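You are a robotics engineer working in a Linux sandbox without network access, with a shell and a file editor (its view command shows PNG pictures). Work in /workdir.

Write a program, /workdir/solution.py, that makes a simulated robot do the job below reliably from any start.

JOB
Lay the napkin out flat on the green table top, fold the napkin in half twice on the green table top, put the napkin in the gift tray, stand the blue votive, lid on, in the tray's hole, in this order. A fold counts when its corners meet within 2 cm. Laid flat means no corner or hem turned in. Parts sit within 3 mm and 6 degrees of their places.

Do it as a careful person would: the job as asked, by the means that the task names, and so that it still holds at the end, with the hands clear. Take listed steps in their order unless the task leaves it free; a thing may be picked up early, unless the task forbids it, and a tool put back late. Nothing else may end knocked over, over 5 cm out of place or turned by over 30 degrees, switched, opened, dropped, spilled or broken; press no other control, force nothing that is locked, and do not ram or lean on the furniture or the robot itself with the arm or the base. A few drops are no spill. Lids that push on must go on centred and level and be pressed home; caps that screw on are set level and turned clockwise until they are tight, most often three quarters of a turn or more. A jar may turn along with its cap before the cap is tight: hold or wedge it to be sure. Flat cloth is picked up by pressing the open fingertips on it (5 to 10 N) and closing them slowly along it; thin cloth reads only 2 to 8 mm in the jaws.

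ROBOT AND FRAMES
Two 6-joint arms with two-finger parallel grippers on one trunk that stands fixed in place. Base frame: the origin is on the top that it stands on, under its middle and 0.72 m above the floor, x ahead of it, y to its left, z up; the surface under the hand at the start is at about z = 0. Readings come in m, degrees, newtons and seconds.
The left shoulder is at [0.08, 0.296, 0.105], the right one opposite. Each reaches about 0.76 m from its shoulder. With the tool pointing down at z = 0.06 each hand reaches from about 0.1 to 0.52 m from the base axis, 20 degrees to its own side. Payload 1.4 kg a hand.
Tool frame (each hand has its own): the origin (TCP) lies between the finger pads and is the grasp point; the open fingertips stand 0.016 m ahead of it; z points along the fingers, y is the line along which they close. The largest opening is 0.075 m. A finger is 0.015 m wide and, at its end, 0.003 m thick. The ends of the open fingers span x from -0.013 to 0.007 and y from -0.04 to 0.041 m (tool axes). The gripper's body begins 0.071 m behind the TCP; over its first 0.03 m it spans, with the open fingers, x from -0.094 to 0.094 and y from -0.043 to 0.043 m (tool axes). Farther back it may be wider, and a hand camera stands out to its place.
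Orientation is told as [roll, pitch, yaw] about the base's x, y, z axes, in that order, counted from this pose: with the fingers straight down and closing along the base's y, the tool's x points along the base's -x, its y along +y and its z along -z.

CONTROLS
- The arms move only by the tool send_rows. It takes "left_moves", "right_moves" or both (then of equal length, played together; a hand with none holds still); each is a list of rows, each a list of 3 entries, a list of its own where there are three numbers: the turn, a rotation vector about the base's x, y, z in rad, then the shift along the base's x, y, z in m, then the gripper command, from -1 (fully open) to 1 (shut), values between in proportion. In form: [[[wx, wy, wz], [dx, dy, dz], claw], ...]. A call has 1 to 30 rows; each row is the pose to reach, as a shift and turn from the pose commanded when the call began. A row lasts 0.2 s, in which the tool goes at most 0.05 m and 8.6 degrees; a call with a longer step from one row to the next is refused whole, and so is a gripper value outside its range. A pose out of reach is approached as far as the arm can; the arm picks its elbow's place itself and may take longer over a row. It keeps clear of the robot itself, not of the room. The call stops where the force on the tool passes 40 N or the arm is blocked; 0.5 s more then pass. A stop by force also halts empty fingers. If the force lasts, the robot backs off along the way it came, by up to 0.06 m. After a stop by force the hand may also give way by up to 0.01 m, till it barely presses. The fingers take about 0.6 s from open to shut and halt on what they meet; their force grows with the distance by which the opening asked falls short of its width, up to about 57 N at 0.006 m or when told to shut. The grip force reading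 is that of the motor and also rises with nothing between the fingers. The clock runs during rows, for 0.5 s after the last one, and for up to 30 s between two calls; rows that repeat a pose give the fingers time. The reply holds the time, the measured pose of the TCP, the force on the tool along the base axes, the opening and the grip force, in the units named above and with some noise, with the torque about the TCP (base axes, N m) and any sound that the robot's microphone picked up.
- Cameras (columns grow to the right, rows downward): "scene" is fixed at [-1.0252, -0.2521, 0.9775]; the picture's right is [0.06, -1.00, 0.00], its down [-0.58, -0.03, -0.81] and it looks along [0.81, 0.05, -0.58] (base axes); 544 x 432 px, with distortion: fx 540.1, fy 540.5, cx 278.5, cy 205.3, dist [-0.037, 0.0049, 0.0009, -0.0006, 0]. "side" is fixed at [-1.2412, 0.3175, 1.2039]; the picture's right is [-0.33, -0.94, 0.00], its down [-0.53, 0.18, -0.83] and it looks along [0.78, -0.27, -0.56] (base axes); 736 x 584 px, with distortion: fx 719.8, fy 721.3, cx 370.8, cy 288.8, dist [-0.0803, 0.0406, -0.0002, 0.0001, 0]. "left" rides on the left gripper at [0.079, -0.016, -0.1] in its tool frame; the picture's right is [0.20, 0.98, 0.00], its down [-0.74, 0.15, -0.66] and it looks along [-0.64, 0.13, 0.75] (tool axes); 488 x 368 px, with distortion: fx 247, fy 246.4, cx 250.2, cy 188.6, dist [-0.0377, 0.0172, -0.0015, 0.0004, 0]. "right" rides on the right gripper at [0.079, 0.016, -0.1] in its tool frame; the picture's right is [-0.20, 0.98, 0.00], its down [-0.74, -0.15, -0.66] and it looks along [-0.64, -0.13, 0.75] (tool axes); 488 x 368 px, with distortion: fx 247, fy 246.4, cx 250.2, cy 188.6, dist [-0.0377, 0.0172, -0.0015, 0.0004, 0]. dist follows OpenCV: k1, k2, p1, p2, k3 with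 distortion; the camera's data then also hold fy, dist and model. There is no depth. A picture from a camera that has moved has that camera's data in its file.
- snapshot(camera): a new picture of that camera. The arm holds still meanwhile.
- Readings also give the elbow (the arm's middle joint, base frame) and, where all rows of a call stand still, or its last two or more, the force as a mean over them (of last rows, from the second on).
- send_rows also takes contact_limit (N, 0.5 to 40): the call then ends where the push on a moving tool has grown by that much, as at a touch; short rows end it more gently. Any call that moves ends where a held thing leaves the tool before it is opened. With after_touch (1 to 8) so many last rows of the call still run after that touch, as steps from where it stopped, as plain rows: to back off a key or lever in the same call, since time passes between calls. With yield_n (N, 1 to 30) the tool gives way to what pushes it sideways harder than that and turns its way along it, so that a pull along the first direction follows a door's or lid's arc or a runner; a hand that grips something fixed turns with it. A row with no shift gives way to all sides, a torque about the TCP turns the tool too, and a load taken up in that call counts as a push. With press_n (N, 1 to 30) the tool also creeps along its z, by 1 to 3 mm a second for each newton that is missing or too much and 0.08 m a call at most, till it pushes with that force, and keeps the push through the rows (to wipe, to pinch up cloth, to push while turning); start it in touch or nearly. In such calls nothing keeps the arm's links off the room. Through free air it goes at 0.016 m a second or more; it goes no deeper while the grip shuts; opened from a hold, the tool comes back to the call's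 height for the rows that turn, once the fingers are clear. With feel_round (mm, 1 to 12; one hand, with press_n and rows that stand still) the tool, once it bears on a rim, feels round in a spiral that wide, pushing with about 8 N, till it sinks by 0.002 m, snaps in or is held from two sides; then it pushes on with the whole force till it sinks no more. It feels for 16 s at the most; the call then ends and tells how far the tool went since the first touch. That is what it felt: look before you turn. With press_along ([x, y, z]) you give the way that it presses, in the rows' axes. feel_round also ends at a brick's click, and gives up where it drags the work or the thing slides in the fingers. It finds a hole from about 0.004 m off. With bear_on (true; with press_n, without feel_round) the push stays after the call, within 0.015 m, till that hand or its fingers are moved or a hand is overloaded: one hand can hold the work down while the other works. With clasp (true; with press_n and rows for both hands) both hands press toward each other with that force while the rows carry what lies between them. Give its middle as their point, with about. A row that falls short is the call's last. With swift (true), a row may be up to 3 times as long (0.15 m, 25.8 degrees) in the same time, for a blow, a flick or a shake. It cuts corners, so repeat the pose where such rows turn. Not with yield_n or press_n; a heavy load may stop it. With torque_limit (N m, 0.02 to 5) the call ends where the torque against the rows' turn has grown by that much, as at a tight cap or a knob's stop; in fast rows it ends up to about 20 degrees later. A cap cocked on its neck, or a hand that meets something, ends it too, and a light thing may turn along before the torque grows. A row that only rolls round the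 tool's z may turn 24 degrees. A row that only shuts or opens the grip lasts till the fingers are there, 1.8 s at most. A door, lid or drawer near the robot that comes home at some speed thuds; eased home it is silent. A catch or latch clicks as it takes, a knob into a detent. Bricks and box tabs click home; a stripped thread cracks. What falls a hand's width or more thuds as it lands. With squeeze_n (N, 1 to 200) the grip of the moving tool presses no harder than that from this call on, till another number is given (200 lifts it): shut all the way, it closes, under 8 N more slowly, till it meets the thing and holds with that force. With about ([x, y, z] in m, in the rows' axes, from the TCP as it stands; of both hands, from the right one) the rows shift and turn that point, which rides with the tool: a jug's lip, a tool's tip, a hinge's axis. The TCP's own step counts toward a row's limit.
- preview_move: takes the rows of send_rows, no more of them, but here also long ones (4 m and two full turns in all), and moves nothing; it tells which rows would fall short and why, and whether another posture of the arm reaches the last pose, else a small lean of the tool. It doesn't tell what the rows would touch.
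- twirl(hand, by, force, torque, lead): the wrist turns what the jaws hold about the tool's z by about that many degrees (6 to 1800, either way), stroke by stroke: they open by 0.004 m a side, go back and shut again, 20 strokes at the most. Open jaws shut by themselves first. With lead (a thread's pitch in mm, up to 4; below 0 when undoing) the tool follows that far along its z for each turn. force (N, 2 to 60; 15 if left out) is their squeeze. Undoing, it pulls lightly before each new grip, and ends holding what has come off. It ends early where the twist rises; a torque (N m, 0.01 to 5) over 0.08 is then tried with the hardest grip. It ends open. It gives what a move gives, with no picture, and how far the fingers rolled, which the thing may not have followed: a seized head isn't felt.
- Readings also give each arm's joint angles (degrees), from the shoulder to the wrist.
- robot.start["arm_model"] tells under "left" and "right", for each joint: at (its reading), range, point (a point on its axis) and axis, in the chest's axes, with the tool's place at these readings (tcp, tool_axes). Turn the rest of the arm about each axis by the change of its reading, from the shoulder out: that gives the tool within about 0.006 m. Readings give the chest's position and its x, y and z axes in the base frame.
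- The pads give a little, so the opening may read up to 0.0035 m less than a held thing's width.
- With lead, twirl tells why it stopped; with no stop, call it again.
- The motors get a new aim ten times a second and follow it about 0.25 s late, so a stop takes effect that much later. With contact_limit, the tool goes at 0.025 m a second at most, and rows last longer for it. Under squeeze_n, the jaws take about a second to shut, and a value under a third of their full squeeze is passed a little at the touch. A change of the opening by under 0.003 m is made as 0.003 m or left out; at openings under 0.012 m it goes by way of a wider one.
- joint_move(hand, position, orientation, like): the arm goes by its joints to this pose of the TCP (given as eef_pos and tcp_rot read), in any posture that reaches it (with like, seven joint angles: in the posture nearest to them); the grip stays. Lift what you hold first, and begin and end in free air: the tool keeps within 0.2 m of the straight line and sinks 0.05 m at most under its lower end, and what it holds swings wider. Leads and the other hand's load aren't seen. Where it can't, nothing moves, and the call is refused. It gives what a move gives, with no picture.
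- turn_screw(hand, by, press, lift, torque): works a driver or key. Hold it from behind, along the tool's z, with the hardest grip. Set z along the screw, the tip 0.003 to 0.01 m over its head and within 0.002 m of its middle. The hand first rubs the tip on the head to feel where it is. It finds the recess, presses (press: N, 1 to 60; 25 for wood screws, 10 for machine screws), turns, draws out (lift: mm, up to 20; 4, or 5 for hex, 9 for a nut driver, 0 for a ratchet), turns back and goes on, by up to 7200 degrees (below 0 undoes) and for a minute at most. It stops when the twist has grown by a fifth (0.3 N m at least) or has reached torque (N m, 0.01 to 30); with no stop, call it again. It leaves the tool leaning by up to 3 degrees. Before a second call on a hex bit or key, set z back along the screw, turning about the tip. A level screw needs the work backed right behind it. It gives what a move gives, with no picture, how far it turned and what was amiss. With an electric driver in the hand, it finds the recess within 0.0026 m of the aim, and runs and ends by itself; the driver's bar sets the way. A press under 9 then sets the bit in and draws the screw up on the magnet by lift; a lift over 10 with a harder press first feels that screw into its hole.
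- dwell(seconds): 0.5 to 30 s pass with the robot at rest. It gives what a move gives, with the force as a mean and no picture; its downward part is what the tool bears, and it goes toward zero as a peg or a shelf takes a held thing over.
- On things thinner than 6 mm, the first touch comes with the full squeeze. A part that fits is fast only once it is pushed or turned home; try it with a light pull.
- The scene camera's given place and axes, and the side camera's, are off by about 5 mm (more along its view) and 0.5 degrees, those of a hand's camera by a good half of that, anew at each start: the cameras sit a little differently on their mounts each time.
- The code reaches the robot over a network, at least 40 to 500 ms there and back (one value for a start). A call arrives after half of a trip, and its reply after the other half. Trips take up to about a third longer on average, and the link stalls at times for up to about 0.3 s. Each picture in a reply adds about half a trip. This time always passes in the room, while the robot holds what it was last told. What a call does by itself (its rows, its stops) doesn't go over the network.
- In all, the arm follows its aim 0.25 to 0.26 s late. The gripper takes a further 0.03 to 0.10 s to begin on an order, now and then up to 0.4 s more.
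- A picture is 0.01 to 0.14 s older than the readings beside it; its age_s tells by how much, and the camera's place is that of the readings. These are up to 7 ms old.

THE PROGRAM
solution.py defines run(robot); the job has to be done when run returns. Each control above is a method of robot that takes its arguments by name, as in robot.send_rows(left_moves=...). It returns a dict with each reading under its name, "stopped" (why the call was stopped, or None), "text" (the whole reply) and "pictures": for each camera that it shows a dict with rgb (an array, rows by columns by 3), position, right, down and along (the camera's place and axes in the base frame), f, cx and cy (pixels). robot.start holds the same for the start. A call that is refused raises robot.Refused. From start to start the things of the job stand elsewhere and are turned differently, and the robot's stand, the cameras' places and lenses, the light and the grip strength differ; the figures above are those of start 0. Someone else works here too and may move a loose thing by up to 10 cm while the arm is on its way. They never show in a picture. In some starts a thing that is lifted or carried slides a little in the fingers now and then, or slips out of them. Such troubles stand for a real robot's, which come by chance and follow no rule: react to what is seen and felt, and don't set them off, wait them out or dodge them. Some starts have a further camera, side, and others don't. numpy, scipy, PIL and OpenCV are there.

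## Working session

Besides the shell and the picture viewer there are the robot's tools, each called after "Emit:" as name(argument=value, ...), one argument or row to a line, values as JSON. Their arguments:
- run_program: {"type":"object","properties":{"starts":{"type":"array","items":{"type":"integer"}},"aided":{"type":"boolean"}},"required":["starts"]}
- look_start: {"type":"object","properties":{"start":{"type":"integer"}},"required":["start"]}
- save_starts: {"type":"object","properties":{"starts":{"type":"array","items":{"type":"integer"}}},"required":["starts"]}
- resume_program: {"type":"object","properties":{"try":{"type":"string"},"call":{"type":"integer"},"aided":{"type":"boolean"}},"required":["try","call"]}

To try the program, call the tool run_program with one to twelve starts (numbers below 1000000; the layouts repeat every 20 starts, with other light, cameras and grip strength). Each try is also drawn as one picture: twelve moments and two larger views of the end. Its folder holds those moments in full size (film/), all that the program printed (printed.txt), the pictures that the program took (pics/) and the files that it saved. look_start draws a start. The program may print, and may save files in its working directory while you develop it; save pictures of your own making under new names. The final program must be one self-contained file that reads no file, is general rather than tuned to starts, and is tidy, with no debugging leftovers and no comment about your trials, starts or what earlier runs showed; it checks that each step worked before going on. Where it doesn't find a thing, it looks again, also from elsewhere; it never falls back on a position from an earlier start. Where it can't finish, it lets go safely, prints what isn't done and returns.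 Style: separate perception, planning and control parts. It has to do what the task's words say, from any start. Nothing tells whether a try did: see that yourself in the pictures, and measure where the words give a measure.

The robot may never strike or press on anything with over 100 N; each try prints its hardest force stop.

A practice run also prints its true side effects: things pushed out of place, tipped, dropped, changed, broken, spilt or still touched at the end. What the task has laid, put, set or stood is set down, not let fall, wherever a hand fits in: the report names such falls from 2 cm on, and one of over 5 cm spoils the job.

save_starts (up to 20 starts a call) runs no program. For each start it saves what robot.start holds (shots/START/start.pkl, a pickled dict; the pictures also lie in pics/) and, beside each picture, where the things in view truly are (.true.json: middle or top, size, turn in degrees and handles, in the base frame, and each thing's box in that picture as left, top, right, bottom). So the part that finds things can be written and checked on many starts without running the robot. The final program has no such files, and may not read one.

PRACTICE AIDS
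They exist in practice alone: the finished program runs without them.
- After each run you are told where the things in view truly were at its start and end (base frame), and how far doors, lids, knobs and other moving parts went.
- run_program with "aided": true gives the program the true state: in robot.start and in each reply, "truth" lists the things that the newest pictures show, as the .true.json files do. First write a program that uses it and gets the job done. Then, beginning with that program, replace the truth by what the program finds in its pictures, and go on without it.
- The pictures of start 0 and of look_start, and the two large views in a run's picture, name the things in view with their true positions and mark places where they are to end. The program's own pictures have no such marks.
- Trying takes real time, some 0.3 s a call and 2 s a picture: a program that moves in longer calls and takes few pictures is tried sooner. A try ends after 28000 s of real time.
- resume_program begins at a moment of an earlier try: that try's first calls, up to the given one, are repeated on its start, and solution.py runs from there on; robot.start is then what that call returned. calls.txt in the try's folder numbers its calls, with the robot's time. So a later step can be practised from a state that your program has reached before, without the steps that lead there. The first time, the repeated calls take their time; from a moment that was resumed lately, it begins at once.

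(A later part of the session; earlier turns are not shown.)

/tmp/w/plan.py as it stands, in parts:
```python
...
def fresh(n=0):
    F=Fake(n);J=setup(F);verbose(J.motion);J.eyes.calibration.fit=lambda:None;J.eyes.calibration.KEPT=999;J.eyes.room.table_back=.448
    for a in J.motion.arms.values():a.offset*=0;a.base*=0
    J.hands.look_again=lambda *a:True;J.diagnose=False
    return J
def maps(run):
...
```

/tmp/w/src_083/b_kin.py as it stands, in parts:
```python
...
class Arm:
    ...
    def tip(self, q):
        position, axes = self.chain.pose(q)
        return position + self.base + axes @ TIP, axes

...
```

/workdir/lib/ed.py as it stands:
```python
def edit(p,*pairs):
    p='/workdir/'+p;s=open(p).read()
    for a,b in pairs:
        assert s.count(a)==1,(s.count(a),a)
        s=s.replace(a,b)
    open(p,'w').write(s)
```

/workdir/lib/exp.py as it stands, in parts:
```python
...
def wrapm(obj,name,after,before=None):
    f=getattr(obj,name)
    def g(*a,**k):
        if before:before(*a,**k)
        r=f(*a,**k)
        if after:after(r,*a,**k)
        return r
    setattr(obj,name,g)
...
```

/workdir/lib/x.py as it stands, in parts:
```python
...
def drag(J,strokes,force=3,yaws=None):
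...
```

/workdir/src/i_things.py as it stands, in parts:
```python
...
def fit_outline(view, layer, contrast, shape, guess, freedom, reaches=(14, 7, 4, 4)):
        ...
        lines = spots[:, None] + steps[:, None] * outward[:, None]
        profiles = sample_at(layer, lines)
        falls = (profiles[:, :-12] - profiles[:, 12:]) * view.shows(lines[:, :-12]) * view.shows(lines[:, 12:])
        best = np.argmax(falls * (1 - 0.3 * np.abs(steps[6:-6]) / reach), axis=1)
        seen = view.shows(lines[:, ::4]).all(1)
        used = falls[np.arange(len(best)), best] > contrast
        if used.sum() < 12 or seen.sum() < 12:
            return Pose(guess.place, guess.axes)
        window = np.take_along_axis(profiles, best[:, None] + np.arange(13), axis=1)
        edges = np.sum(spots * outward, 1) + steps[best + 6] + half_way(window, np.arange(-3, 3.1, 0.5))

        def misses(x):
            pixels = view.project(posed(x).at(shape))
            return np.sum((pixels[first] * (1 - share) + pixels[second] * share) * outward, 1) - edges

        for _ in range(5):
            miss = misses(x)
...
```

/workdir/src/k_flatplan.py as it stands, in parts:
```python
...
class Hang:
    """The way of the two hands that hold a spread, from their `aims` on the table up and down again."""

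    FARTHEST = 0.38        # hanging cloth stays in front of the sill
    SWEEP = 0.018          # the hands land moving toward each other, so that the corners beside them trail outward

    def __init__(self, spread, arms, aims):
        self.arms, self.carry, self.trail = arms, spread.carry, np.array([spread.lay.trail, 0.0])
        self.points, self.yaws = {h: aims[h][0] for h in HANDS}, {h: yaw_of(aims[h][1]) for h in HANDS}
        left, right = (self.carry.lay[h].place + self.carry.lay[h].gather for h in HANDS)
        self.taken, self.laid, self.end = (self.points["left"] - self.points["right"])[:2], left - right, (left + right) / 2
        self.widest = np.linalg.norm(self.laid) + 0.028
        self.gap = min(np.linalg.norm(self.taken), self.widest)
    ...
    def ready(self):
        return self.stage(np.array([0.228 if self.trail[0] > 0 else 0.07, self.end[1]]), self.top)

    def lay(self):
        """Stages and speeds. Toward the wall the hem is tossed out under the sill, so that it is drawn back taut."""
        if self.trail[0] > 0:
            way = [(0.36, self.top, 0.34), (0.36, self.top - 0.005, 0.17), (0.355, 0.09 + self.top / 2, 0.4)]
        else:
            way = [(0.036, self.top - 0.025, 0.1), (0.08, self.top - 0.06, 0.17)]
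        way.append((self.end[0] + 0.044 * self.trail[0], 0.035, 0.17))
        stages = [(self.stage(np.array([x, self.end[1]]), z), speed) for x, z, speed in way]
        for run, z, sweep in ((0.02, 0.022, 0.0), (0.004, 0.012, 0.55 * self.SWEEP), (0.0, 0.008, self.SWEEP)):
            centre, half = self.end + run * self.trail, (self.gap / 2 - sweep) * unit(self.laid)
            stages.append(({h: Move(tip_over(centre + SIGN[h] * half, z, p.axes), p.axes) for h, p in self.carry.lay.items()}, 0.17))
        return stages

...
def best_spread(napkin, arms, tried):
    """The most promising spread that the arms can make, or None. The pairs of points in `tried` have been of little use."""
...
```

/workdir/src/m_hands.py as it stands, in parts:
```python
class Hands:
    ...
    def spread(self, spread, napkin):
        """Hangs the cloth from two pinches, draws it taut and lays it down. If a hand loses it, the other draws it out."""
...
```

View /workdir/view/b.png

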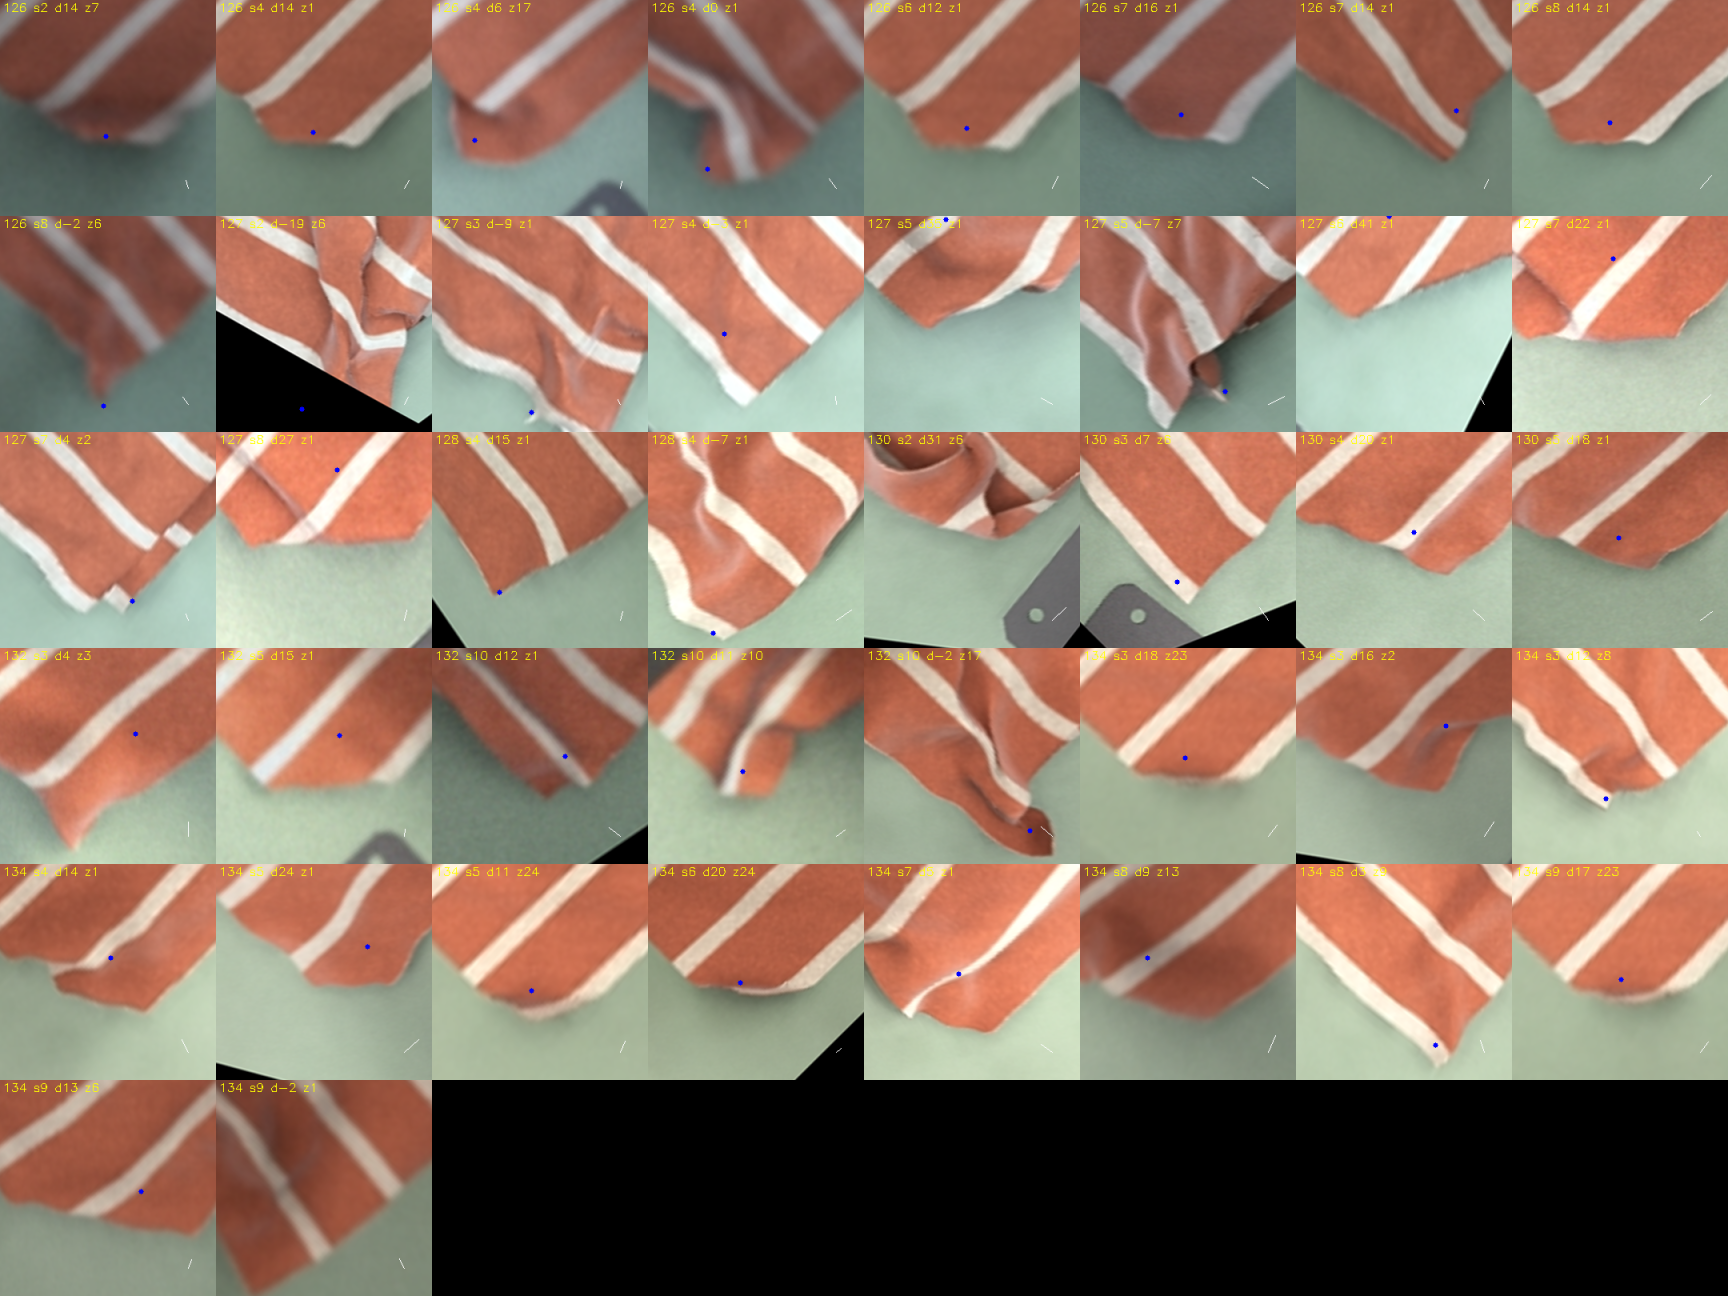

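```bash
cd /workdir; cat /tmp/w/chain.py; echo ------; cat /tmp/w/chain2.py; echo -----; cat /tmp/w/opt.py | head -40; python3 - <<'EOF'
import sys;sys.path.insert(0,'/workdir/lib')
import json,glob
print(open('/workdir/shots/0/pics/000_scene.true.json').read()[:1500] if glob.glob('/workdir/shots/0/pics/000_scene.true.json') else glob.glob('/workdir/shots/0/*'))
EOF
```

```text
import numpy as np
N=15;h=.00975;g=9.81
def hand(rows,tau,dt,T):
    """rows (B,n,2) -> filtered path"""
    t=np.arange(0,T,dt);n=rows.shape[1];k=np.clip((t-.05)/.2,0,n-1-1e-9);i=k.astype(int);f=(k-i)[None,:,None]
    p=rows[:,i]*(1-f)+rows[:,i+1]*f
    for _ in range(2):
        q=p.copy();a=(dt/tau)[:,None]
        for j in range(1,len(t)):q[:,j]=q[:,j-1]+a*(p[:,j]-q[:,j-1])
        p=q
    return p
def sim(rows,tau,c,visc,flare,mu=.6,dt=4e-4,keep=False):
    B=len(rows);T=rows.shape[1]*.2+.3;P=hand(rows,tau,dt,T)
    rest=np.zeros((B,N-1));rest[:,-3:]=-flare[:,None]*np.array([.4,.4,.2])   # toward -y
    x=P[:,:1]+np.c_[np.zeros(N+1),-h*np.arange(N+1)][None];v=np.zeros_like(x)
    k=(g*c**3/h**2)[:,None];kd=k*visc[:,None];prev=None;touch=np.full(B,np.nan);tt=np.full(B,np.nan);fr=[]
    idx=[-1]*int(1.0/dt)+list(range(P.shape[1]))
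    for s,j in enumerate(idx):
        e=np.diff(x,axis=1);a=np.unwrap(np.arctan2(e[...,0],-e[...,1]),axis=1);b=np.diff(a,axis=1)
        if prev is None:prev=b
        M=k*(b-rest)+kd*(b-prev)/dt;prev=b
        tq=np.zeros((B,N));tq[:,1:]-=M;tq[:,:-1]+=M
        n=np.stack([np.cos(a),np.sin(a)],-1)*tq[...,None]/h
        F=np.zeros_like(x);F[:,1:]+=n;F[:,:-1]-=n;F[...,1]-=g;F-=v*(8 if j<0 else .6)
        y=x+(v+F*dt)*dt;y[:,0]=P[:,max(j,0)];pen=np.zeros((B,N+1))
        for _ in range(6):
            for o in(0,1):
                A,Bb=y[:,o:-1:2],y[:,o+1::2];d=Bb-A;l=np.linalg.norm(d,axis=-1,keepdims=True);d=d*(1-h/l)/2;A+=d;Bb-=d
            y[:,0]=P[:,max(j,0)];u=np.maximum(-y[...,1],0);y[...,1]+=u;sl=y[...,0]-x[...,0];y[...,0]-=np.clip(sl,-mu*u,mu*u);pen+=u
        v=(y-x)/dt;x=y
        new=np.isnan(touch)&(pen.max(1)>0);touch[new]=np.degrees(a[new,-2:].mean(1));tt[new]=j*dt
        if keep and j>=0 and j%int(.04/dt)==0:fr.append(x.copy())
    return x,touch,tt,fr
if __name__=='__main__':
    import itertools,cv2
    W={'slow':[(0,.17),(-.02,.15),(-.04,.125),(-.065,.1),(-.09,.08),(-.115,.06),(-.14,.04),(-.16,.02)],
     'fast':[(0,.17),(-.14,.15),(-.24,.04),(-.26,.02)],
     'flickA':[(0,.17),(.14,.17),(.06,.07),(-.04,.02)],
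     'flickB':[(0,.17),(.14,.17),(.14,.15),(.04,.05),(-.02,.02)],
     'flickC':[(0,.17),(.14,.17),(.02,.12),(-.08,.03)],
     'flickD':[(0,.17),(.14,.17),(.14,.09),(.04,.04),(-.02,.02)],
     'flickE':[(0,.17),(.14,.17),(.10,.10),(.05,.04),(-.02,.02)],
     'pumpA':[(.07,.17),(-.05,.17),(.02,.17),(.14,.17),(.06,.07),(-.04,.02)],
     'pumpB':[(.1,.17),(-.04,.17),(.10,.17),(.10,.15),(.0,.06),(-.06,.02)],
    }
    Q=list(itertools.product((.07,.1),(.014,.02),(.002,.006)));n=9
    rows=np.array([w+w[-1:]*(n-len(w)) for w in W.values() for q in Q],float);q=np.array(Q*len(W))
    x,touch,tt,fr=sim(rows,q[:,0],q[:,1],q[:,2]*.2,np.full(len(q),np.radians(70)),keep=True)
    img=np.full((3*260,3*560,3),255,np.uint8)
    for i,name in enumerate(W):
        s=slice(i*len(Q),(i+1)*len(Q));print(name,touch[s].round(),tt[s].round(2),'reach',((x[s,-1,0]-x[s,0,0])*1000).round())
        for j,f in enumerate(fr[:36]):
            p=f[i*len(Q)+5]*[1100,-1100]+[300+560*(i%3),240+260*(i//3)];cv2.polylines(img,[p.astype(np.int32)],False,(255-7*j,0,7*j),1)
    cv2.imwrite('/workdir/view/b.png',img)
------
import numpy as np,itertools
def sim(R,damp,tau,L,n=16,mu=.7):
    B=len(R);dt=.002;l=(L/n)[:,None,None];P=np.stack([np.repeat(R[:,0,:1],n+1,1),R[:,0,1:]-l[:,0]*np.arange(n+1)],-1);V=np.zeros_like(P)
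    a=R[:,0].copy();b=a.copy();T=.2*(R.shape[1]-1)+.7;vx=np.full(B,np.nan);ang=vx.copy()
    for k in range(int(T/dt)):
        u=min(k*dt/.2,R.shape[1]-1.001);i=int(u);aim=R[:,i]+(R[:,i+1]-R[:,i])*(u-i)
        a+=(aim-a)*dt/tau[:,None];b+=(a-b)*dt/tau[:,None]
        V[...,1]-=9.81*dt;V*=1-damp[:,None,None]*dt;Q=P+V*dt;N=np.zeros((B,n+1))
        for it in range(16):
            Q[:,0]=b
            for s in(0,1):
                d=Q[:,s+1::2]-Q[:,s:-1:2];r=np.linalg.norm(d,axis=2,keepdims=True);c=.5*d*(1-l/r);Q[:,s:-1:2]+=c;Q[:,s+1::2]-=c
            pen=np.maximum(-Q[...,1],0);N+=pen;Q[...,1]+=pen;Q[...,0]=np.minimum(Q[...,0],np.where((Q[...,1]>.19)&(Q[...,1]<.23),.388,.446))
        Q[:,0]=b;Q[...,0]-=np.clip(Q[...,0]-P[...,0],-mu*N,mu*N);V=(Q-P)/dt;P=Q
        new=np.isnan(vx)&(P[:,-1,1]<1e-4);vx[new]=V[new,-1,0];ang[new]=np.degrees(np.arctan2(P[:,-1,0]-P[:,-3,0],P[:,-3,1]-P[:,-1,1]))[new]
    return P[:,-1,0],P[...,0].max(1)-P[:,-1,0],vx,ang
def line(a,b,n):return [tuple(np.array(a)+(np.array(b)-a)*(i+1)/n) for i in range(n)]
V=list(itertools.product((.06,.09,.12,.16),(1,2),(0,1,2),(.34,.36),(.0,.03),(.26,.24)));rows=[]
for d,k,w,x1,back,z2 in V:
    r=[(x1-d,.31)]+line((x1-d,.31),(x1,.31),k)+[(x1,.305)]*w+[(x1-back,z2)]+line((x1-back,z2),(.2,.13),4);rows.append(r+r[-1:]*(10-len(r)))
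C=list(itertools.product((.5,2),(.05,.11),(.265,.285)));R=np.repeat(np.array(rows),len(C),0);c=np.tile(np.array(C),(len(V),1))
e,f,vx,ang=(x.reshape(len(V),-1) for x in sim(R,*c.T));sc=(np.minimum(e,.41)-3*f).mean(1)+.0003*np.minimum(ang,10).mean(1)
for i in np.argsort(-sc)[:14]:print(V[i],round(sc[i],3),(1000*e[i]).round(),(1000*f[i]).round().max(),ang[i].round())
-----
from chain import *
import itertools,sys
rng=np.random.default_rng(int(sys.argv[1]));n=int(sys.argv[2])
Q=np.array([(.055,.014,.0004,.168),(.055,.02,.002,.18),(.085,.017,.001,.174),(.115,.014,.0004,.18),(.115,.02,.002,.168)])
mean=np.array({4:[(-.03,.17),(.09,.17),(.0,.13),(-.08,.04)],5:[(.07,.17),(-.04,.17),(.02,.17),(.13,.17),(.05,.08)]}[n]) ;sd=np.ones((n,2))*[.04,.02]
def fix(W):
    W[...,0]=np.clip(W[...,0],-.11,.14);W[...,1]=np.clip(W[...,1],.04,.185)
    for i in range(1,W.shape[1]):
        d=W[:,i]-W[:,i-1];W[:,i]=W[:,i-1]+d*np.minimum(1,.125/(np.linalg.norm(d,axis=1,keepdims=True)+1e-9))
    return W
mean[0,1]=.172;sd[0,1]=0
for it in range(5):
    W=fix(mean+sd*rng.normal(size=(120,n,2)));W[0]=mean
    last=W[:,-1:]+[-.06,0];last[...,1]=np.maximum(W[:,-1:,1]-.06,.035);F=np.concatenate([W,last,last+[-.02,0]],1)
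    rows=np.repeat(F,len(Q),0);q=np.tile(Q,(len(W),1));rows[...,1]+=(q[:,3:]-.172)
    x,touch,tt,_=sim(rows,q[:,0],q[:,1],q[:,2],np.full(len(q),np.radians(70)),dt=5e-4)
    t=np.nan_to_num(touch.reshape(len(W),-1),nan=-90);sc=np.minimum(t,140-t).min(1)+.2*np.minimum(t,60).mean(1);o=np.argsort(-sc)[:12]
    mean=W[o].mean(0);sd=W[o].std(0)*1.2+.002*(sd>0)
    print(it,(W[o[0]]*1000).round().astype(int).tolist(),t[o[0]].round(),flush=True)
print('mean',(mean*1000).round().astype(int).tolist())
{"time_s": 0.0, "things": [{"name": "napkin", "centre": [0.152, -0.068, 0.019], "corners": [[0.091, -0.169, 0.031], [0.175, -0.161, 0.016], [0.192, 0.036, 0.006], [0.147, 0.044, 0.019]], "top_z": 0.072, "own_corners": [[0.138, 0.032, 0.001], [0.22, -0.03, 0.001], [0.109, -0.098, 0.022], [0.199, -0.034, 0.025]], "lies_open": 0.21, "box": [209, 221, 281, 260]}, {"name": "gift tray", "top": [0.21, -0.707, 0.005], "size": [0.202, 0.196], "yaw": 90.0}, {"name": "votive candle", "centre": [0.038, -0.537, 0.027], "size": [0.054, 0.054, 0.054], "yaw": 33.0, "tilt": 0, "foot_top_z": [0.0, 0.054], "box": [407, 254, 431, 280]}, {"name": "votive lid", "centre": [0.008, -0.628, 0.015], "size": [0.054, 0.054, 0.03], "yaw": 96.0, "tilt": 0, "foot_top_z": [0.0, 0.03], "box": [444, 275, 466, 291]}, {"name": "gift tray", "centre": [0.21, -0.67, 0.014], "size": [0.29, 0.21, 0.028], "yaw": -90.0, "tilt": 0, "foot_top_z": [0.0, 0.028], "box": [401, 206, 520, 263]}, {"name": "door lever", "centre": [0.472, 0.561, 0.301], "handles": [[0.394, 0.592, 0.302]], "moves": "turns", "axis": [-1.0, 0.0, 0.0], "pivot": [0.452, 0.522, 0.3], "now": -0.0, "shut_open": [0.0, 40.0], "box": [14, 93, 62, 108]}]}
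```

View /workdir/start0/pics/000_side.png

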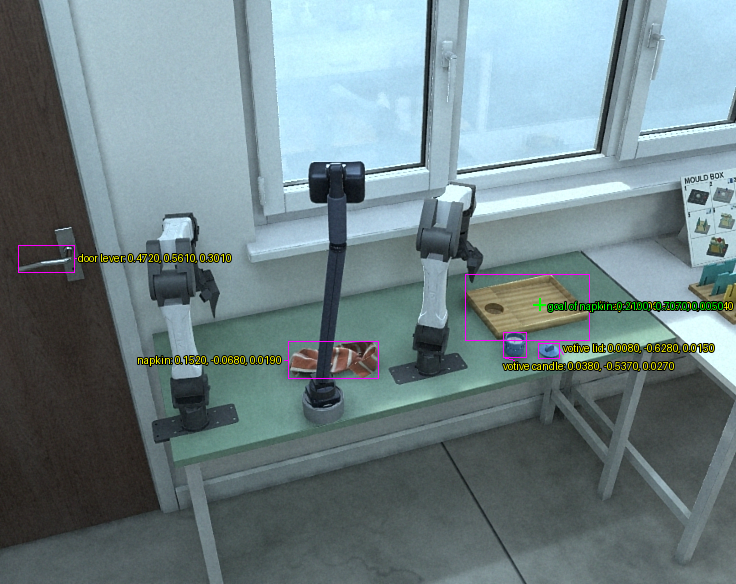

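```bash
mkdir -p /tmp/w && cd /tmp/w && cat > fling.py <<'EOF'
import numpy as np,sys
def sim(R,damp,drag,tau,L,n=12,mu=.7,keep=False):
    B=len(R);dt=.0025;l=(L/n)[:,None,None];P=np.stack([np.repeat(R[:,0,:1],n+1,1),R[:,0,1:]-l[:,0]*np.arange(n+1)],-1).astype(np.float32);V=np.zeros_like(P);l=l.astype(np.float32)
    a=R[:,0].copy();b=a.copy();T=.2*(R.shape[1]-1)+.5;vx=np.full(B,np.nan);ang=vx.copy();vz=vx.copy();hit=np.zeros(B);fr=[]
    for k in range(int(T/dt)):
        u=min(k*dt/.2,R.shape[1]-1.001);i=int(u);aim=R[:,i]+(R[:,i+1]-R[:,i])*(u-i)
        a+=(aim-a)*dt/tau[:,None];b+=(a-b)*dt/tau[:,None]
        t=np.gradient(P,axis=1);t/=np.linalg.norm(t,axis=2,keepdims=True)+1e-9;nn=t[...,::-1]*[1,-1];vn=(V*nn).sum(2,keepdims=True)
        V-=nn*vn*np.abs(vn)*drag[:,None,None]*dt;V[...,1]-=9.81*dt;V*=1-damp[:,None,None]*dt;Q=P+V*dt;N=np.zeros((B,n+1),np.float32)
        for it in range(8):
            Q[:,0]=b
            for s in(0,1):
                d=Q[:,s+1::2]-Q[:,s:-1:2];r=np.sqrt(d[...,:1]**2+d[...,1:]**2);c=.5*d*(1-l/r);Q[:,s:-1:2]+=c;Q[:,s+1::2]-=c
            if it%2:pen=np.maximum(-Q[...,1],0);N+=pen;Q[...,1]+=pen
        lim=np.where((Q[...,1]>.19)&(Q[...,1]<.23),.388,.446);hit+=np.maximum(Q[...,0]-lim,0).sum(1)+np.maximum(.02-Q[...,0],0).sum(1);Q[...,0]=np.clip(Q[...,0],.02,lim)
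        Q[:,0]=b;Q[...,0]-=np.clip(Q[...,0]-P[...,0],-mu*N,mu*N);new=np.isnan(vx)&(Q[:,-1,1]<1e-4);vz[new]=V[new,-1,1];vx[new]=V[new,-1,0];V=(Q-P)/dt;P=Q
        ang[new]=np.degrees(np.arctan2(P[:,-1,0]-P[:,-2,0],P[:,-2,1]-P[:,-1,1]))[new]
        if keep and k%16==0:fr.append(P.copy())
    return P,vx,vz,ang,hit,fr
C=np.array([(.5,0,.07,.27),(1.,3,.07,.285),(.5,0,.11,.285),(1.,3,.11,.27)])
def fix(W):
    W[...,0]=np.clip(W[...,0],.05,.365);W[...,1]=np.clip(W[...,1],.05,.37);W[:,0,1]=np.maximum(W[:,0,1],.31);W[:,0,0]=np.maximum(W[:,0,0],.07)
    for i in range(1,W.shape[1]):
        d=W[:,i]-W[:,i-1];W[:,i]=W[:,i-1]+d*np.minimum(1,.138/(np.linalg.norm(d,axis=1,keepdims=True)+1e-9))
    return W
def run(W,keep=False):
    end=np.array([.09,.04]);d=end-W[:,-1:];F=np.concatenate([W]+[W[:,-1:]+d*np.minimum(1,s/np.linalg.norm(d,axis=2,keepdims=True)) for s in(.1,.16,.22)],1)
    c=np.tile(C,(len(W),1));return sim(np.repeat(F,len(C),0),*c.T,keep=keep)
if __name__=='__main__':
    print('now',run(np.array([[(.228,.31),(.294,.31),(.36,.31),(.36,.305),(.355,.245),(.33,.225),(.3,.2)]]))[3].round())
    rng=np.random.default_rng(int(sys.argv[1]));mean=np.array({0:[(.07,.31),(.2,.31),(.33,.31),(.33,.28),(.24,.18),(.15,.09)],1:[(.3,.31),(.18,.31),(.12,.31),(.24,.31),(.34,.29),(.28,.18),(.18,.09)]}[int(sys.argv[1])%2]);sd=np.ones_like(mean)*[.05,.03]
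    for it in range(9):
        W=fix(mean+sd*rng.normal(size=(110,len(mean),2)));W[0]=fix(mean[None].copy())[0]
        P,vx,vz,ang,hit,_=run(W);sh=lambda x:np.nan_to_num(x,nan=-90).reshape(len(W),-1);t=np.minimum(sh(ang),95)
        sc=.5*t.min(1)+.5*t.mean(1)-300*sh(hit).mean(1)-200*sh(np.maximum(.24-(P[:,-1,0]-P[:,0,0]),0)).mean(1);o=np.argsort(-sc)[:12]
        mean=W[o].mean(0);sd=W[o].std(0)*1.2+.003
        if it%4==0:print(it,(W[o[0]]*1000).round().astype(int).tolist(),sh(ang)[o[0]].round(),sh(vx)[o[0]].round(2),sh(vz)[o[0]].round(2),sh(hit)[o[0]].round(3),flush=True)
EOF
(timeout 280 python3 fling.py 0 & timeout 280 python3 fling.py 1 > f1.txt; wait; cat f1.txt)
```

```text
now [27. 26. 21. 16.]
0 [[70, 341], [190, 272], [322, 311], [204, 271], [247, 194], [166, 83]] [90. 90. 69. 62.] [-0.98 -0.34 -0.63 -0.33] [-1.77 -0.84 -1.01 -0.58] [0.002 0.    0.    0.   ]
4 [[76, 310], [203, 261], [308, 313], [178, 266], [258, 161], [184, 87]] [90. 90. 85. 70.] [-0.05 -0.13 -0.53 -0.27] [-1.42 -0.77 -0.99 -0.56] [0. 0. 0. 0.]
8 [[94, 310], [193, 299], [330, 314], [198, 273], [257, 158], [204, 101]] [90. 90. 88. 71.] [-0.06 -0.02 -0.48 -0.21] [-1.29 -0.73 -1.04 -0.56] [0. 0. 0. 0.]
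now [27. 26. 21. 16.]
0 [[273, 310], [139, 274], [93, 319], [211, 284], [225, 351], [225, 231], [258, 98]] [90. 29. 50. 19.] [-0.42  0.49  0.19  0.37] [-1.48 -0.38 -0.49 -0.4 ] [0.005 0.    0.001 0.   ]
4 [[280, 335], [148, 294], [197, 370], [205, 304], [340, 335], [213, 280], [210, 144]] [90. 90. 90. 75.] [-0.44 -0.04 -0.77 -0.38] [-1.04 -0.84 -1.44 -0.72] [0.007 0.    0.    0.   ]
8 [[309, 328], [188, 358], [213, 294], [220, 356], [340, 306], [205, 278], [264, 153]] [89. 90. 90. 78.] [ 0.06  0.02 -0.41 -0.24] [-0.93 -0.63 -1.19 -0.62] [0. 0. 0. 0.]
```

```bash
cd /workdir; for s in 126 130 132; do echo == $s; grep -E "SURVEY|true|SPREAD" runs/083_start$s/log.txt | cut -c1-150 | head -24; done; sed -n 55,75p runs/083_start126/calls.txt | cut -c1-120
```

```text
== 126
SURVEY s0 t5 #4 views 2 area 0.25 [112, 229, 80, 238] 0.23 0.50O1:- 0.45W0:- 0.14O0:1
    true [[116, 65, 1], [200, 22, 5], [154, -85, 29], [155, 17, 35]] [94, 119, 102, 71] 155
SPREAD pp promise 0.53 whole 0 trail -1 cost 1.98 [[142, -161], [155, 93]] askew [0, -15]
SURVEY s1 t47 #22 views 4 area 0.46 [130, 252, 235, 295] 0.46 0.83O0:1 0.46W0:- 0.42O1:- 0.07O0:0
    true [[292, 182, 1], [128, 50, 2], [319, -95, 2], [277, -26, 1]] [211, 240, 81, 209] 278
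SPREAD CC promise 0.80 whole 1 trail 1 cost 1.25 [[126, 52], [307, -164]] askew [0, 0]
SURVEY s2 t86 #38 views 3 area 0.86 [238, 294, 311, 324] 0.82 0.55O0:1 0.47O1:- 0.42W1:0
    true [[345, 86, 13], [53, 165, 1], [112, -117, 4], [256, -185, 7]] [303, 288, 159, 285] 405
SPREAD CC promise 1.23 whole 1 trail 1 cost 4.99 [[347, 84], [49, 166]] askew [-15, 30]
SURVEY s3 t201 #56 views 3 area 0.71 [271, 228, 288, 278] 0.69 0.93W1:0 0.54W0:- 0.23O0:- 0.13O1:1 0.08O0:2
    true [[72, 174, 1], [84, -97, 1], [310, -91, 2], [336, 149, 1]] [271, 226, 241, 265] 356
SPREAD CC promise 0.80 whole 1 trail 1 cost 1.22 [[68, 174], [89, -115]] askew [-15, 0]
SURVEY s4 t241 #70 views 2 area 0.87 [280, 264, 292, 315] 0.83 0.68W1:0 0.33O0:1 0.31O0:2
    true [[63, 133, 1], [60, -150, 17], [330, -166, 1], [353, 92, 1]] [283, 271, 259, 293] 401
SPREAD CC promise 0.91 whole 1 trail 1 cost 3.02 [[61, -165], [340, -166]] askew [-15, 15]
SURVEY s5 t298 #89 views 4 area 0.84 [272, 294, 303, 262] 0.82 0.62O0:- 0.52W1:0 0.49O1:2 0.07O1:1
    true [[347, 178, 1], [74, 133, 12], [62, -119, 1], [337, -119, 1]] [277, 253, 275, 297] 412
SPREAD CC promise 1.09 whole 1 trail 1 cost 3.29 [[344, 179], [42, 119]] askew [15, 0]
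SURVEY s6 t350 #105 views 3 area 0.94 [261, 305, 310, 317] 0.89 0.80O1:2 0.65W1:0 0.30O0:-
    true [[47, 167, 1], [77, -120, 7], [352, -150, 1], [344, 137, 1]] [289, 277, 287, 299] 440
SPREAD CC promise 0.92 whole 0 trail 1 cost 3.89 [[74, -143], [353, -154]] askew [0, 30]
SURVEY s7 t405 #122 views 3 area 0.91 [311, 306, 300, 273] 0.87 0.44O0:- 0.37O1:2 0.21O0:-
    true [[296, 180, 1], [66, 115, 4], [69, -152, 6], [360, -95, 1]] [239, 267, 297, 282] 402
SPREAD CC promise 0.88 whole 1 trail 1 cost 1.67 [[312, 195], [44, 106]] askew [-30, 0]
== 130
SURVEY s0 t6 #4 views 2 area 0.25 [92, 220, 98, 250] 0.23 0.55O0:- 0.38O1:- 0.36W1:-
    true [[145, 88, 1], [235, 68, 5], [209, -69, 42], [214, 65, 35]] [92, 144, 134, 80] 170
SPREAD pp promise 0.53 whole 0 trail -1 cost 2.36 [[220, -139], [145, 116]] askew [0, 0]
SURVEY s1 t47 #20 views 3 area 0.37 [139, 317, 212, 397] 0.37 0.90O0:1 0.65W0:-
    true [[314, 198, 1], [177, 117, 1], [320, -106, 1], [230, 97, 1]] [159, 265, 222, 131] 304
SPREAD Cp promise 0.83 whole 0 trail 1 cost 1.40 [[173, 116], [312, -132]] askew [0, 15]
SURVEY s2 t89 #38 views 4 area 0.88 [285, 300, 291, 306] 0.86 0.88W0:3 0.65O1:0 0.45O0:-
    true [[355, 81, 5], [67, 73, 1], [85, -143, 6], [306, -211, 1]] [288, 217, 231, 296] 371
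SPREAD CC promise 1.00 whole 1 trail 1 cost 1.64 [[346, 79], [55, 88]] askew [-15, 0]
SURVEY s3 t148 #59 views 3 area 0.99 [295, 313, 324, 313] 0.93 0.82O1:2 0.82W0:3 0.32O0:-
    true [[70, 193, 6], [76, -101, 1], [323, -167, 8], [373, 134, 1]] [294, 256, 305, 309] 440
SPREAD CC promise 0.81 whole 0 trail 1 cost 2.25 [[53, -113], [326, -170]] askew [0, -15]
SURVEY s4 t195 #75 views 3 area 0.99 [306, 312, 306, 312] 0.95 0.98O1:2 0.63W1:0 0.49W0:3
    true [[365, 158, 3], [79, 126, 1], [50, -154, 2], [359, -149, 1]] [288, 281, 309, 307] 443
SPREAD CC promise 1.49 whole 1 trail 1 cost 4.19 [[44, -157], [351, -149]] askew [-15, 30]
SURVEY s5 t250 #96 views 3 area 0.98 [312, 305, 300, 310] 0.95 0.94O1:2 0.69W0:3 0.41W1:0
    true [[381, -162, 1], [356, 120, 1], [76, 157, 1], [72, -155, 2]] [283, 282, 312, 309] 441
SPREAD CC promise 0.87 whole 1 trail 1 cost 0.38 [[69, 159], [69, -156]] askew [0, 0]
SURVEY s6 t290 #112 views 3 area 1.01 [314, 307, 308, 313] 0.97 0.72O1:2 0.56W0:3 0.53W1:0 0.37O0:-
    true [[380, -152, 1], [342, 135, 1], [48, 144, 1], [65, -171, 1]] [290, 294, 315, 316] 445
SPREAD CC promise 0.86 whole 1 trail 1 cost 2.64 [[338, 147], [43, 142]] askew [-30, 15]
SURVEY s7 t340 #129 views 3 area 0.82 [287, 266, 287, 271] 0.77 0.90O1:- 0.82O0:3 0.61O1:2 0.29O0:-
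    true [[362, 119, 1], [103, 171, 1], [67, -94, 1], [379, -95, 1]] [264, 267, 312, 215] 383
SPREAD CC promise 1.26 whole 1 trail 1 cost 4.49 [[61, -97], [371, -98]] askew [-45, 15]
== 132
SURVEY s0 t5 #4 views 2 area 0.23 [96, 211, 105, 277] 0.22 0.33O1:1 0.29O1:- 0.22O0:- 0.21O1:-
    true [[196, 54, 1], [259, -29, 2], [159, -112, 31], [248, -25, 32]] [104, 133, 124, 100] 170
SPREAD pp promise 0.53 whole 0 trail -1 cost 2.14 [[141, -179], [199, 81]] askew [15, -15]
SURVEY s1 t48 #20 views 3 area 0.40 [159, 355, 218, 249] 0.39 0.95O0:1 0.71O1:- 0.30W0:- 0.17O0:2 0.01W0:0
    true [[322, 149, 1], [166, 50, 3], [341, -117, 33], [235, -9, 1]] [185, 244, 155, 180] 267
SPREAD CC promise 1.10 whole 1 trail 1 cost 2.32 [[160, 55], [342, -190]] askew [0, -15]
SURVEY s2 t109 #38 views 4 area 0.80 [252, 282, 313, 329] 0.8 0.89O0:1 0.72O1:- 0.63W0:- 0.58W0:- 0.54W1:0 0.22O1:- 0.20O1:-
    true [[350, 65, 6], [58, 166, 1], [117, -112, 7], [224, -165, 1]] [309, 284, 120, 262] 370
SPREAD CC promise 1.30 whole 1 trail 1 cost 4.14 [[350, 72], [57, 164]] askew [-15, 30]
SURVEY s3 t174 #62 views 3 area 0.89 [246, 301, 317, 313] 0.86 0.95O1:2 0.64O0:3 0.59O1:0 0.42O0:-
    true [[73, 167, 1], [123, -133, 3], [326, -194, 1], [370, 98, 1]] [304, 212, 295, 305] 441
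SPREAD CC promise 0.89 whole 0 trail 1 cost 2.23 [[70, -144], [325, -192]] askew [15, 15]
SURVEY s4 t225 #79 views 3 area 0.81 [309, 275, 285, 249] 0.79 0.83O1:2 0.45O0:3 0.39O0:- 0.34O0:-
    true [[290, 154, 1], [92, 112, 2], [66, -144, 2], [371, -95, 1]] [202, 257, 309, 262] 373
SPREAD CC promise 1.30 whole 1 trail 1 cost 4.38 [[63, -140], [367, -90]] askew [0, 15]
SURVEY s5 t278 #100 views 3 area 0.96 [307, 300, 309, 300] 0.94 0.95O0:- 0.95O1:- 0.95O0:- 0.94O0:- 0.90O1:- 0.42O0:1 0.37O1:2 0.37O1:0
    true [[381, -190, 1], [367, 112, 21], [71, 116, 10], [104, -157, 1]] [303, 296, 275, 279] 436
SPREAD CC promise 1.40 whole 1 trail 1 cost 9.15 [[67, -141], [379, -178]] askew [0, -75]
SURVEY s6 t327 #118 views 3 area 0.79 [271, 306, 265, 266] 0.76 0.85O1:- 0.48O0:1 0.42W0:- 0.03W0:2
    true [[116, -136, 2], [340, -111, 21], [301, 180, 3], [89, 127, 5]] [226, 294, 219, 264] 366
SPREAD CC promise 0.73 whole 0 trail 1 cost 2.36 [[94, -136], [344, -110]] askew [0, 15]
SURVEY s7 t356 #129 views 4 area 0.79 [263, 300, 263, 273] 0.76 0.67O0:1 0.59O0:1 0.11O0:2
    true [[116, -136, 2], [340, -111, 21], [301, 180, 3], [89, 127, 5]] [226, 294, 219, 264] 366
SPREAD CC promise 0.66 whole 1 trail 1 cost 0.34 [[61, 131], [97, -155]] askew [0, 0]
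55 201.0 s send_rows
56 201.3 s snapshot
57 209.9 s send_rows
58 210.9 s snapshot
59 211.5 s snapshot
60 213.7 s send_rows
61 215.0 s send_rows
62 218.2 s send_rows
63 221.3 s send_rows
64 223.6 s send_rows
65 227.3 s send_rows
66 232.3 s send_rows
67 236.2 s send_rows
68 240.8 s send_rows
69 241.1 s snapshot
70 241.7 s snapshot
71 252.3 s send_rows
72 254.2 s send_rows
73 254.5 s snapshot
74 255.2 s snapshot
75 257.4 s send_rows
```

```bash
cd /tmp/w && python3 - <<'EOF'
s=open('fling.py').read()
s=s.replace("(Q[:,-1,1]<1e-4);vz[new]","(Q[:,-1,1]<.012);fw+=np.maximum(Q[:,-1,0]-P[:,-1,0],0)*(Q[:,-1,1]<.012);vz[new]").replace("hit=np.zeros(B);","hit=np.zeros(B);fw=np.zeros(B);").replace("return P,vx,vz,ang,hit,fr","return P,vx,vz,ang,hit+fw/4,fr")
s=s.replace("C=np.array([(.5,0,.07,.27),(1.,3,.07,.285),(.5,0,.11,.285),(1.,3,.11,.27)])","C=np.array([(.5,0,.07,.27),(1.,3,.07,.29),(.5,0,.11,.29),(1.,3,.11,.27),(.7,1,.09,.28)])")
s=s.replace("0:[(.07,.31),(.2,.31),(.33,.31),(.33,.28),(.24,.18),(.15,.09)]","0:[(.08,.32),(.195,.29),(.325,.313),(.2,.27),(.255,.165),(.19,.09)]").replace("1:[(.3,.31),(.18,.31),(.12,.31),(.24,.31),(.34,.29),(.28,.18),(.18,.09)]","1:[(.1,.31),(.22,.31),(.35,.31),(.3,.25),(.23,.15),(.15,.07)]").replace("[.05,.03]","[.035,.025]").replace("range(9)","range(13)").replace("it%4==0","it%6==0")
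open('fling.py','w').write(s)
EOF
(timeout 500 python3 fling.py 0 & timeout 500 python3 fling.py 1 > f1.txt; wait; cat f1.txt)
```

```text
now [21.  8. 25. 17. 26.]
0 [[83, 311], [192, 291], [322, 315], [186, 293], [201, 155], [238, 58]] [121. 107.  82.  70.  93.] [-0.43 -0.36 -0.49 -0.28 -0.51] [-1.7  -0.86 -1.05 -0.64 -1.12] [0. 0. 0. 0. 0.]
6 [[98, 310], [202, 337], [335, 323], [205, 283], [268, 160], [213, 93]] [119. 105.  86.  69.  95.] [-0.08 -0.25 -0.36 -0.14 -0.4 ] [-1.41 -0.61 -0.96 -0.52 -1.02] [0.001 0.    0.    0.    0.   ]
12 [[98, 324], [195, 322], [333, 325], [200, 290], [231, 158], [262, 63]] [120. 108.  85.  70.  95.] [-0.11 -0.3  -0.41 -0.21 -0.45] [-1.47 -0.76 -1.02 -0.6  -1.1 ] [0.001 0.    0.    0.    0.   ]
now [21.  8. 25. 17. 26.]
0 [[111, 360], [203, 342], [338, 309], [242, 288], [191, 160], [181, 98]] [87. 83. 63. 55. 69.] [-0.78 -0.18 -0.47 -0.14 -0.49] [-1.54 -0.42 -0.76 -0.4  -0.81] [0.006 0.    0.    0.    0.   ]
6 [[91, 315], [199, 324], [337, 321], [202, 296], [242, 164], [227, 80]] [118. 108.  83.  70.  94.] [-0.1  -0.32 -0.47 -0.25 -0.48] [-1.53 -0.85 -1.09 -0.65 -1.15] [0.001 0.    0.    0.    0.   ]
12 [[100, 313], [198, 340], [335, 320], [200, 288], [271, 170], [189, 81]] [122. 107.  86.  70.  95.] [-0.08 -0.28 -0.39 -0.2  -0.41] [-1.42 -0.73 -1.01 -0.59 -1.07] [0.001 0.    0.    0.    0.   ]
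```

```bash
cd /workdir; cp -r src /tmp/w/src_084; cat > /tmp/w/e.py <<'EOF'
import sys;sys.path.insert(0,'/workdir/lib')
from ed import edit
edit('src/k_flatplan.py',
("""    SWEEP = 0.018          # the hands land""","""    FLING = (0.2, 0.015), (0.333, 0.005), (0.203, -0.025), (0.232, -0.153), (0.208, -0.24)      # x, and z from the top, a row each
    SWEEP = 0.018          # the hands land"""),
("[0.228 if self.trail[0] > 0 else 0.07,","[0.1 if self.trail[0] > 0 else 0.07,"),
("way = [(0.36, self.top, 0.34), (0.36, self.top - 0.005, 0.17), (0.355, 0.09 + self.top / 2, 0.4)]","way = [(x, self.top + z, 0.7) for x, z in self.FLING]"),
)
EOF
python3 /tmp/w/e.py; cat > /tmp/w/t.py <<'EOF'
import sys;sys.path.insert(0,'/tmp/w')
from plan import *
open('log.txt','w')
for t,M in maps('083_start134'):
    if t not in('s2','s3','s4'):continue
    J=fresh();sp=best_spread(M,J.motion.arms,[]);m=J.motion
    def show(paths,**k):
        if k.get('swift') and not k.get('rest'):
            for h,p in paths.items():print(h[0],[(*mm(m.arms[h].tip(q)[0][[0,2]]),round(np.degrees(np.arccos(-m.arms[h].tip(q)[1][2,2])))) for q,_ in p[:9]],'max joint step',np.degrees(np.abs(np.diff([q for q,_ in p[:6]],axis=0)).max(0)).round())
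    wrapm(m,'play',None,show);J.hands.spread(sp,M)
print(''.join(l for l in open('log.txt') if 'OK' not in l and 'down' not in l))
EOF
python3 /tmp/w/t.py; grep -n "def easy_axes" -A16 src/b_kin.py
```

```text
l [(158, 317, 43), (208, 325, 40), (341, 315, 38), (211, 285, 33), (233, 221, 18), (240, 157, 3), (216, 70, 0), (190, 58, 0), (163, 47, 0)] max joint step [ 6. 22. 21.  5. 14.  8.]
r [(142, 317, 43), (192, 325, 41), (325, 315, 32), (195, 285, 34), (213, 221, 19), (224, 157, 4), (200, 70, 0), (174, 58, 0), (147, 47, 0)] max joint step [26. 24. 21.  0.  6.  5.]
l [(141, 317, 43), (191, 325, 41), (324, 315, 32), (194, 285, 34), (211, 221, 19), (223, 157, 4), (199, 70, 0), (172, 58, 0), (145, 47, 0)] max joint step [27. 24. 21.  0.  6.  5.]
r [(159, 317, 43), (209, 325, 42), (342, 315, 39), (212, 285, 34), (233, 220, 19), (241, 157, 3), (217, 70, 0), (190, 58, 0), (163, 47, 0)] max joint step [ 7. 22. 21.  3. 14. 12.]
l [(201, 325, 42), (334, 315, 36), (204, 285, 34), (226, 220, 18), (233, 157, 3), (209, 70, 0), (179, 58, 0), (149, 47, 0), (119, 35, 0)] max joint step [10. 24. 25. 17.  8. 13.]
r [(199, 325, 42), (332, 315, 36), (202, 285, 34), (223, 220, 18), (231, 157, 3), (207, 70, 0), (177, 58, 0), (147, 47, 0), (117, 35, 0)] max joint step [10. 24. 25. 17.  8. 13.]
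SPREAD CC promise 1.50 whole 1 trail 1 cost 4.72 [[359, 27], [59, 96]] askew [45, 0]
   stretch True [16, 252, 0] [-1.3, 0.4, -1.0] [-1.3, 0.4, -1.5]
SPREAD CC promise 0.92 whole 1 trail 1 cost 3.85 [[71, -157], [353, -195]] askew [0, 30]
   stretch True [-19, 251, 0] [-1.3, 0.4, -1.0] [-1.3, 0.4, -1.5]
SPREAD CC promise 0.89 whole 1 trail 1 cost 0.50 [[69, 133], [82, -157]] askew [0, 0]
   stretch True [3, 246, 0] [-1.3, 0.4, -1.0] [-1.3, 0.4, -1.5]

125:    def easy_axes(self, point, yaw):
126-        """Tool axes at that yaw, leant away from the foot as far as the wrist needs at that place."""
127-        outward, outreach = heading(self.facing(point)), np.linalg.norm(point[:2] - self.chain.foot)
128-        lean = outward * np.clip(2.6 * (point[2] - 0.14) + 2.4 * max(outreach - 0.36, 0.0), 0.0, 1.3)
129-        lean[0] = max(lean[0], min(5.0 * (point[0] - self.room.table_back + 0.21), 1.0))
130-        return tool_axes(yaw, lean)
131-
132-    def guess(self, point):
133-        return np.r_[self.chain.sense * self.facing(point), np.radians([15.0, 95.0, 70.0, 90.0, 0.0])]
134-
135-    def _gaps(self, q, true_balls, neighbour):
136-        """For the balls from the forearm on: room left to each obstacle, and the way out."""
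137-        chain, balls = self.chain, self.balls(q)
138-        moving, upper = chain.ball_link >= 2, chain.ball_link == 1
139-        centres, radii = balls[..., moving, :], chain.ball_radius[moving, None]
140-        gaps, away = self.room.gaps(true_balls[..., moving, :], centres)
141-        gaps[..., chain.ball_finger[moving], 0] = 1.0        # the fingers may touch the table
```

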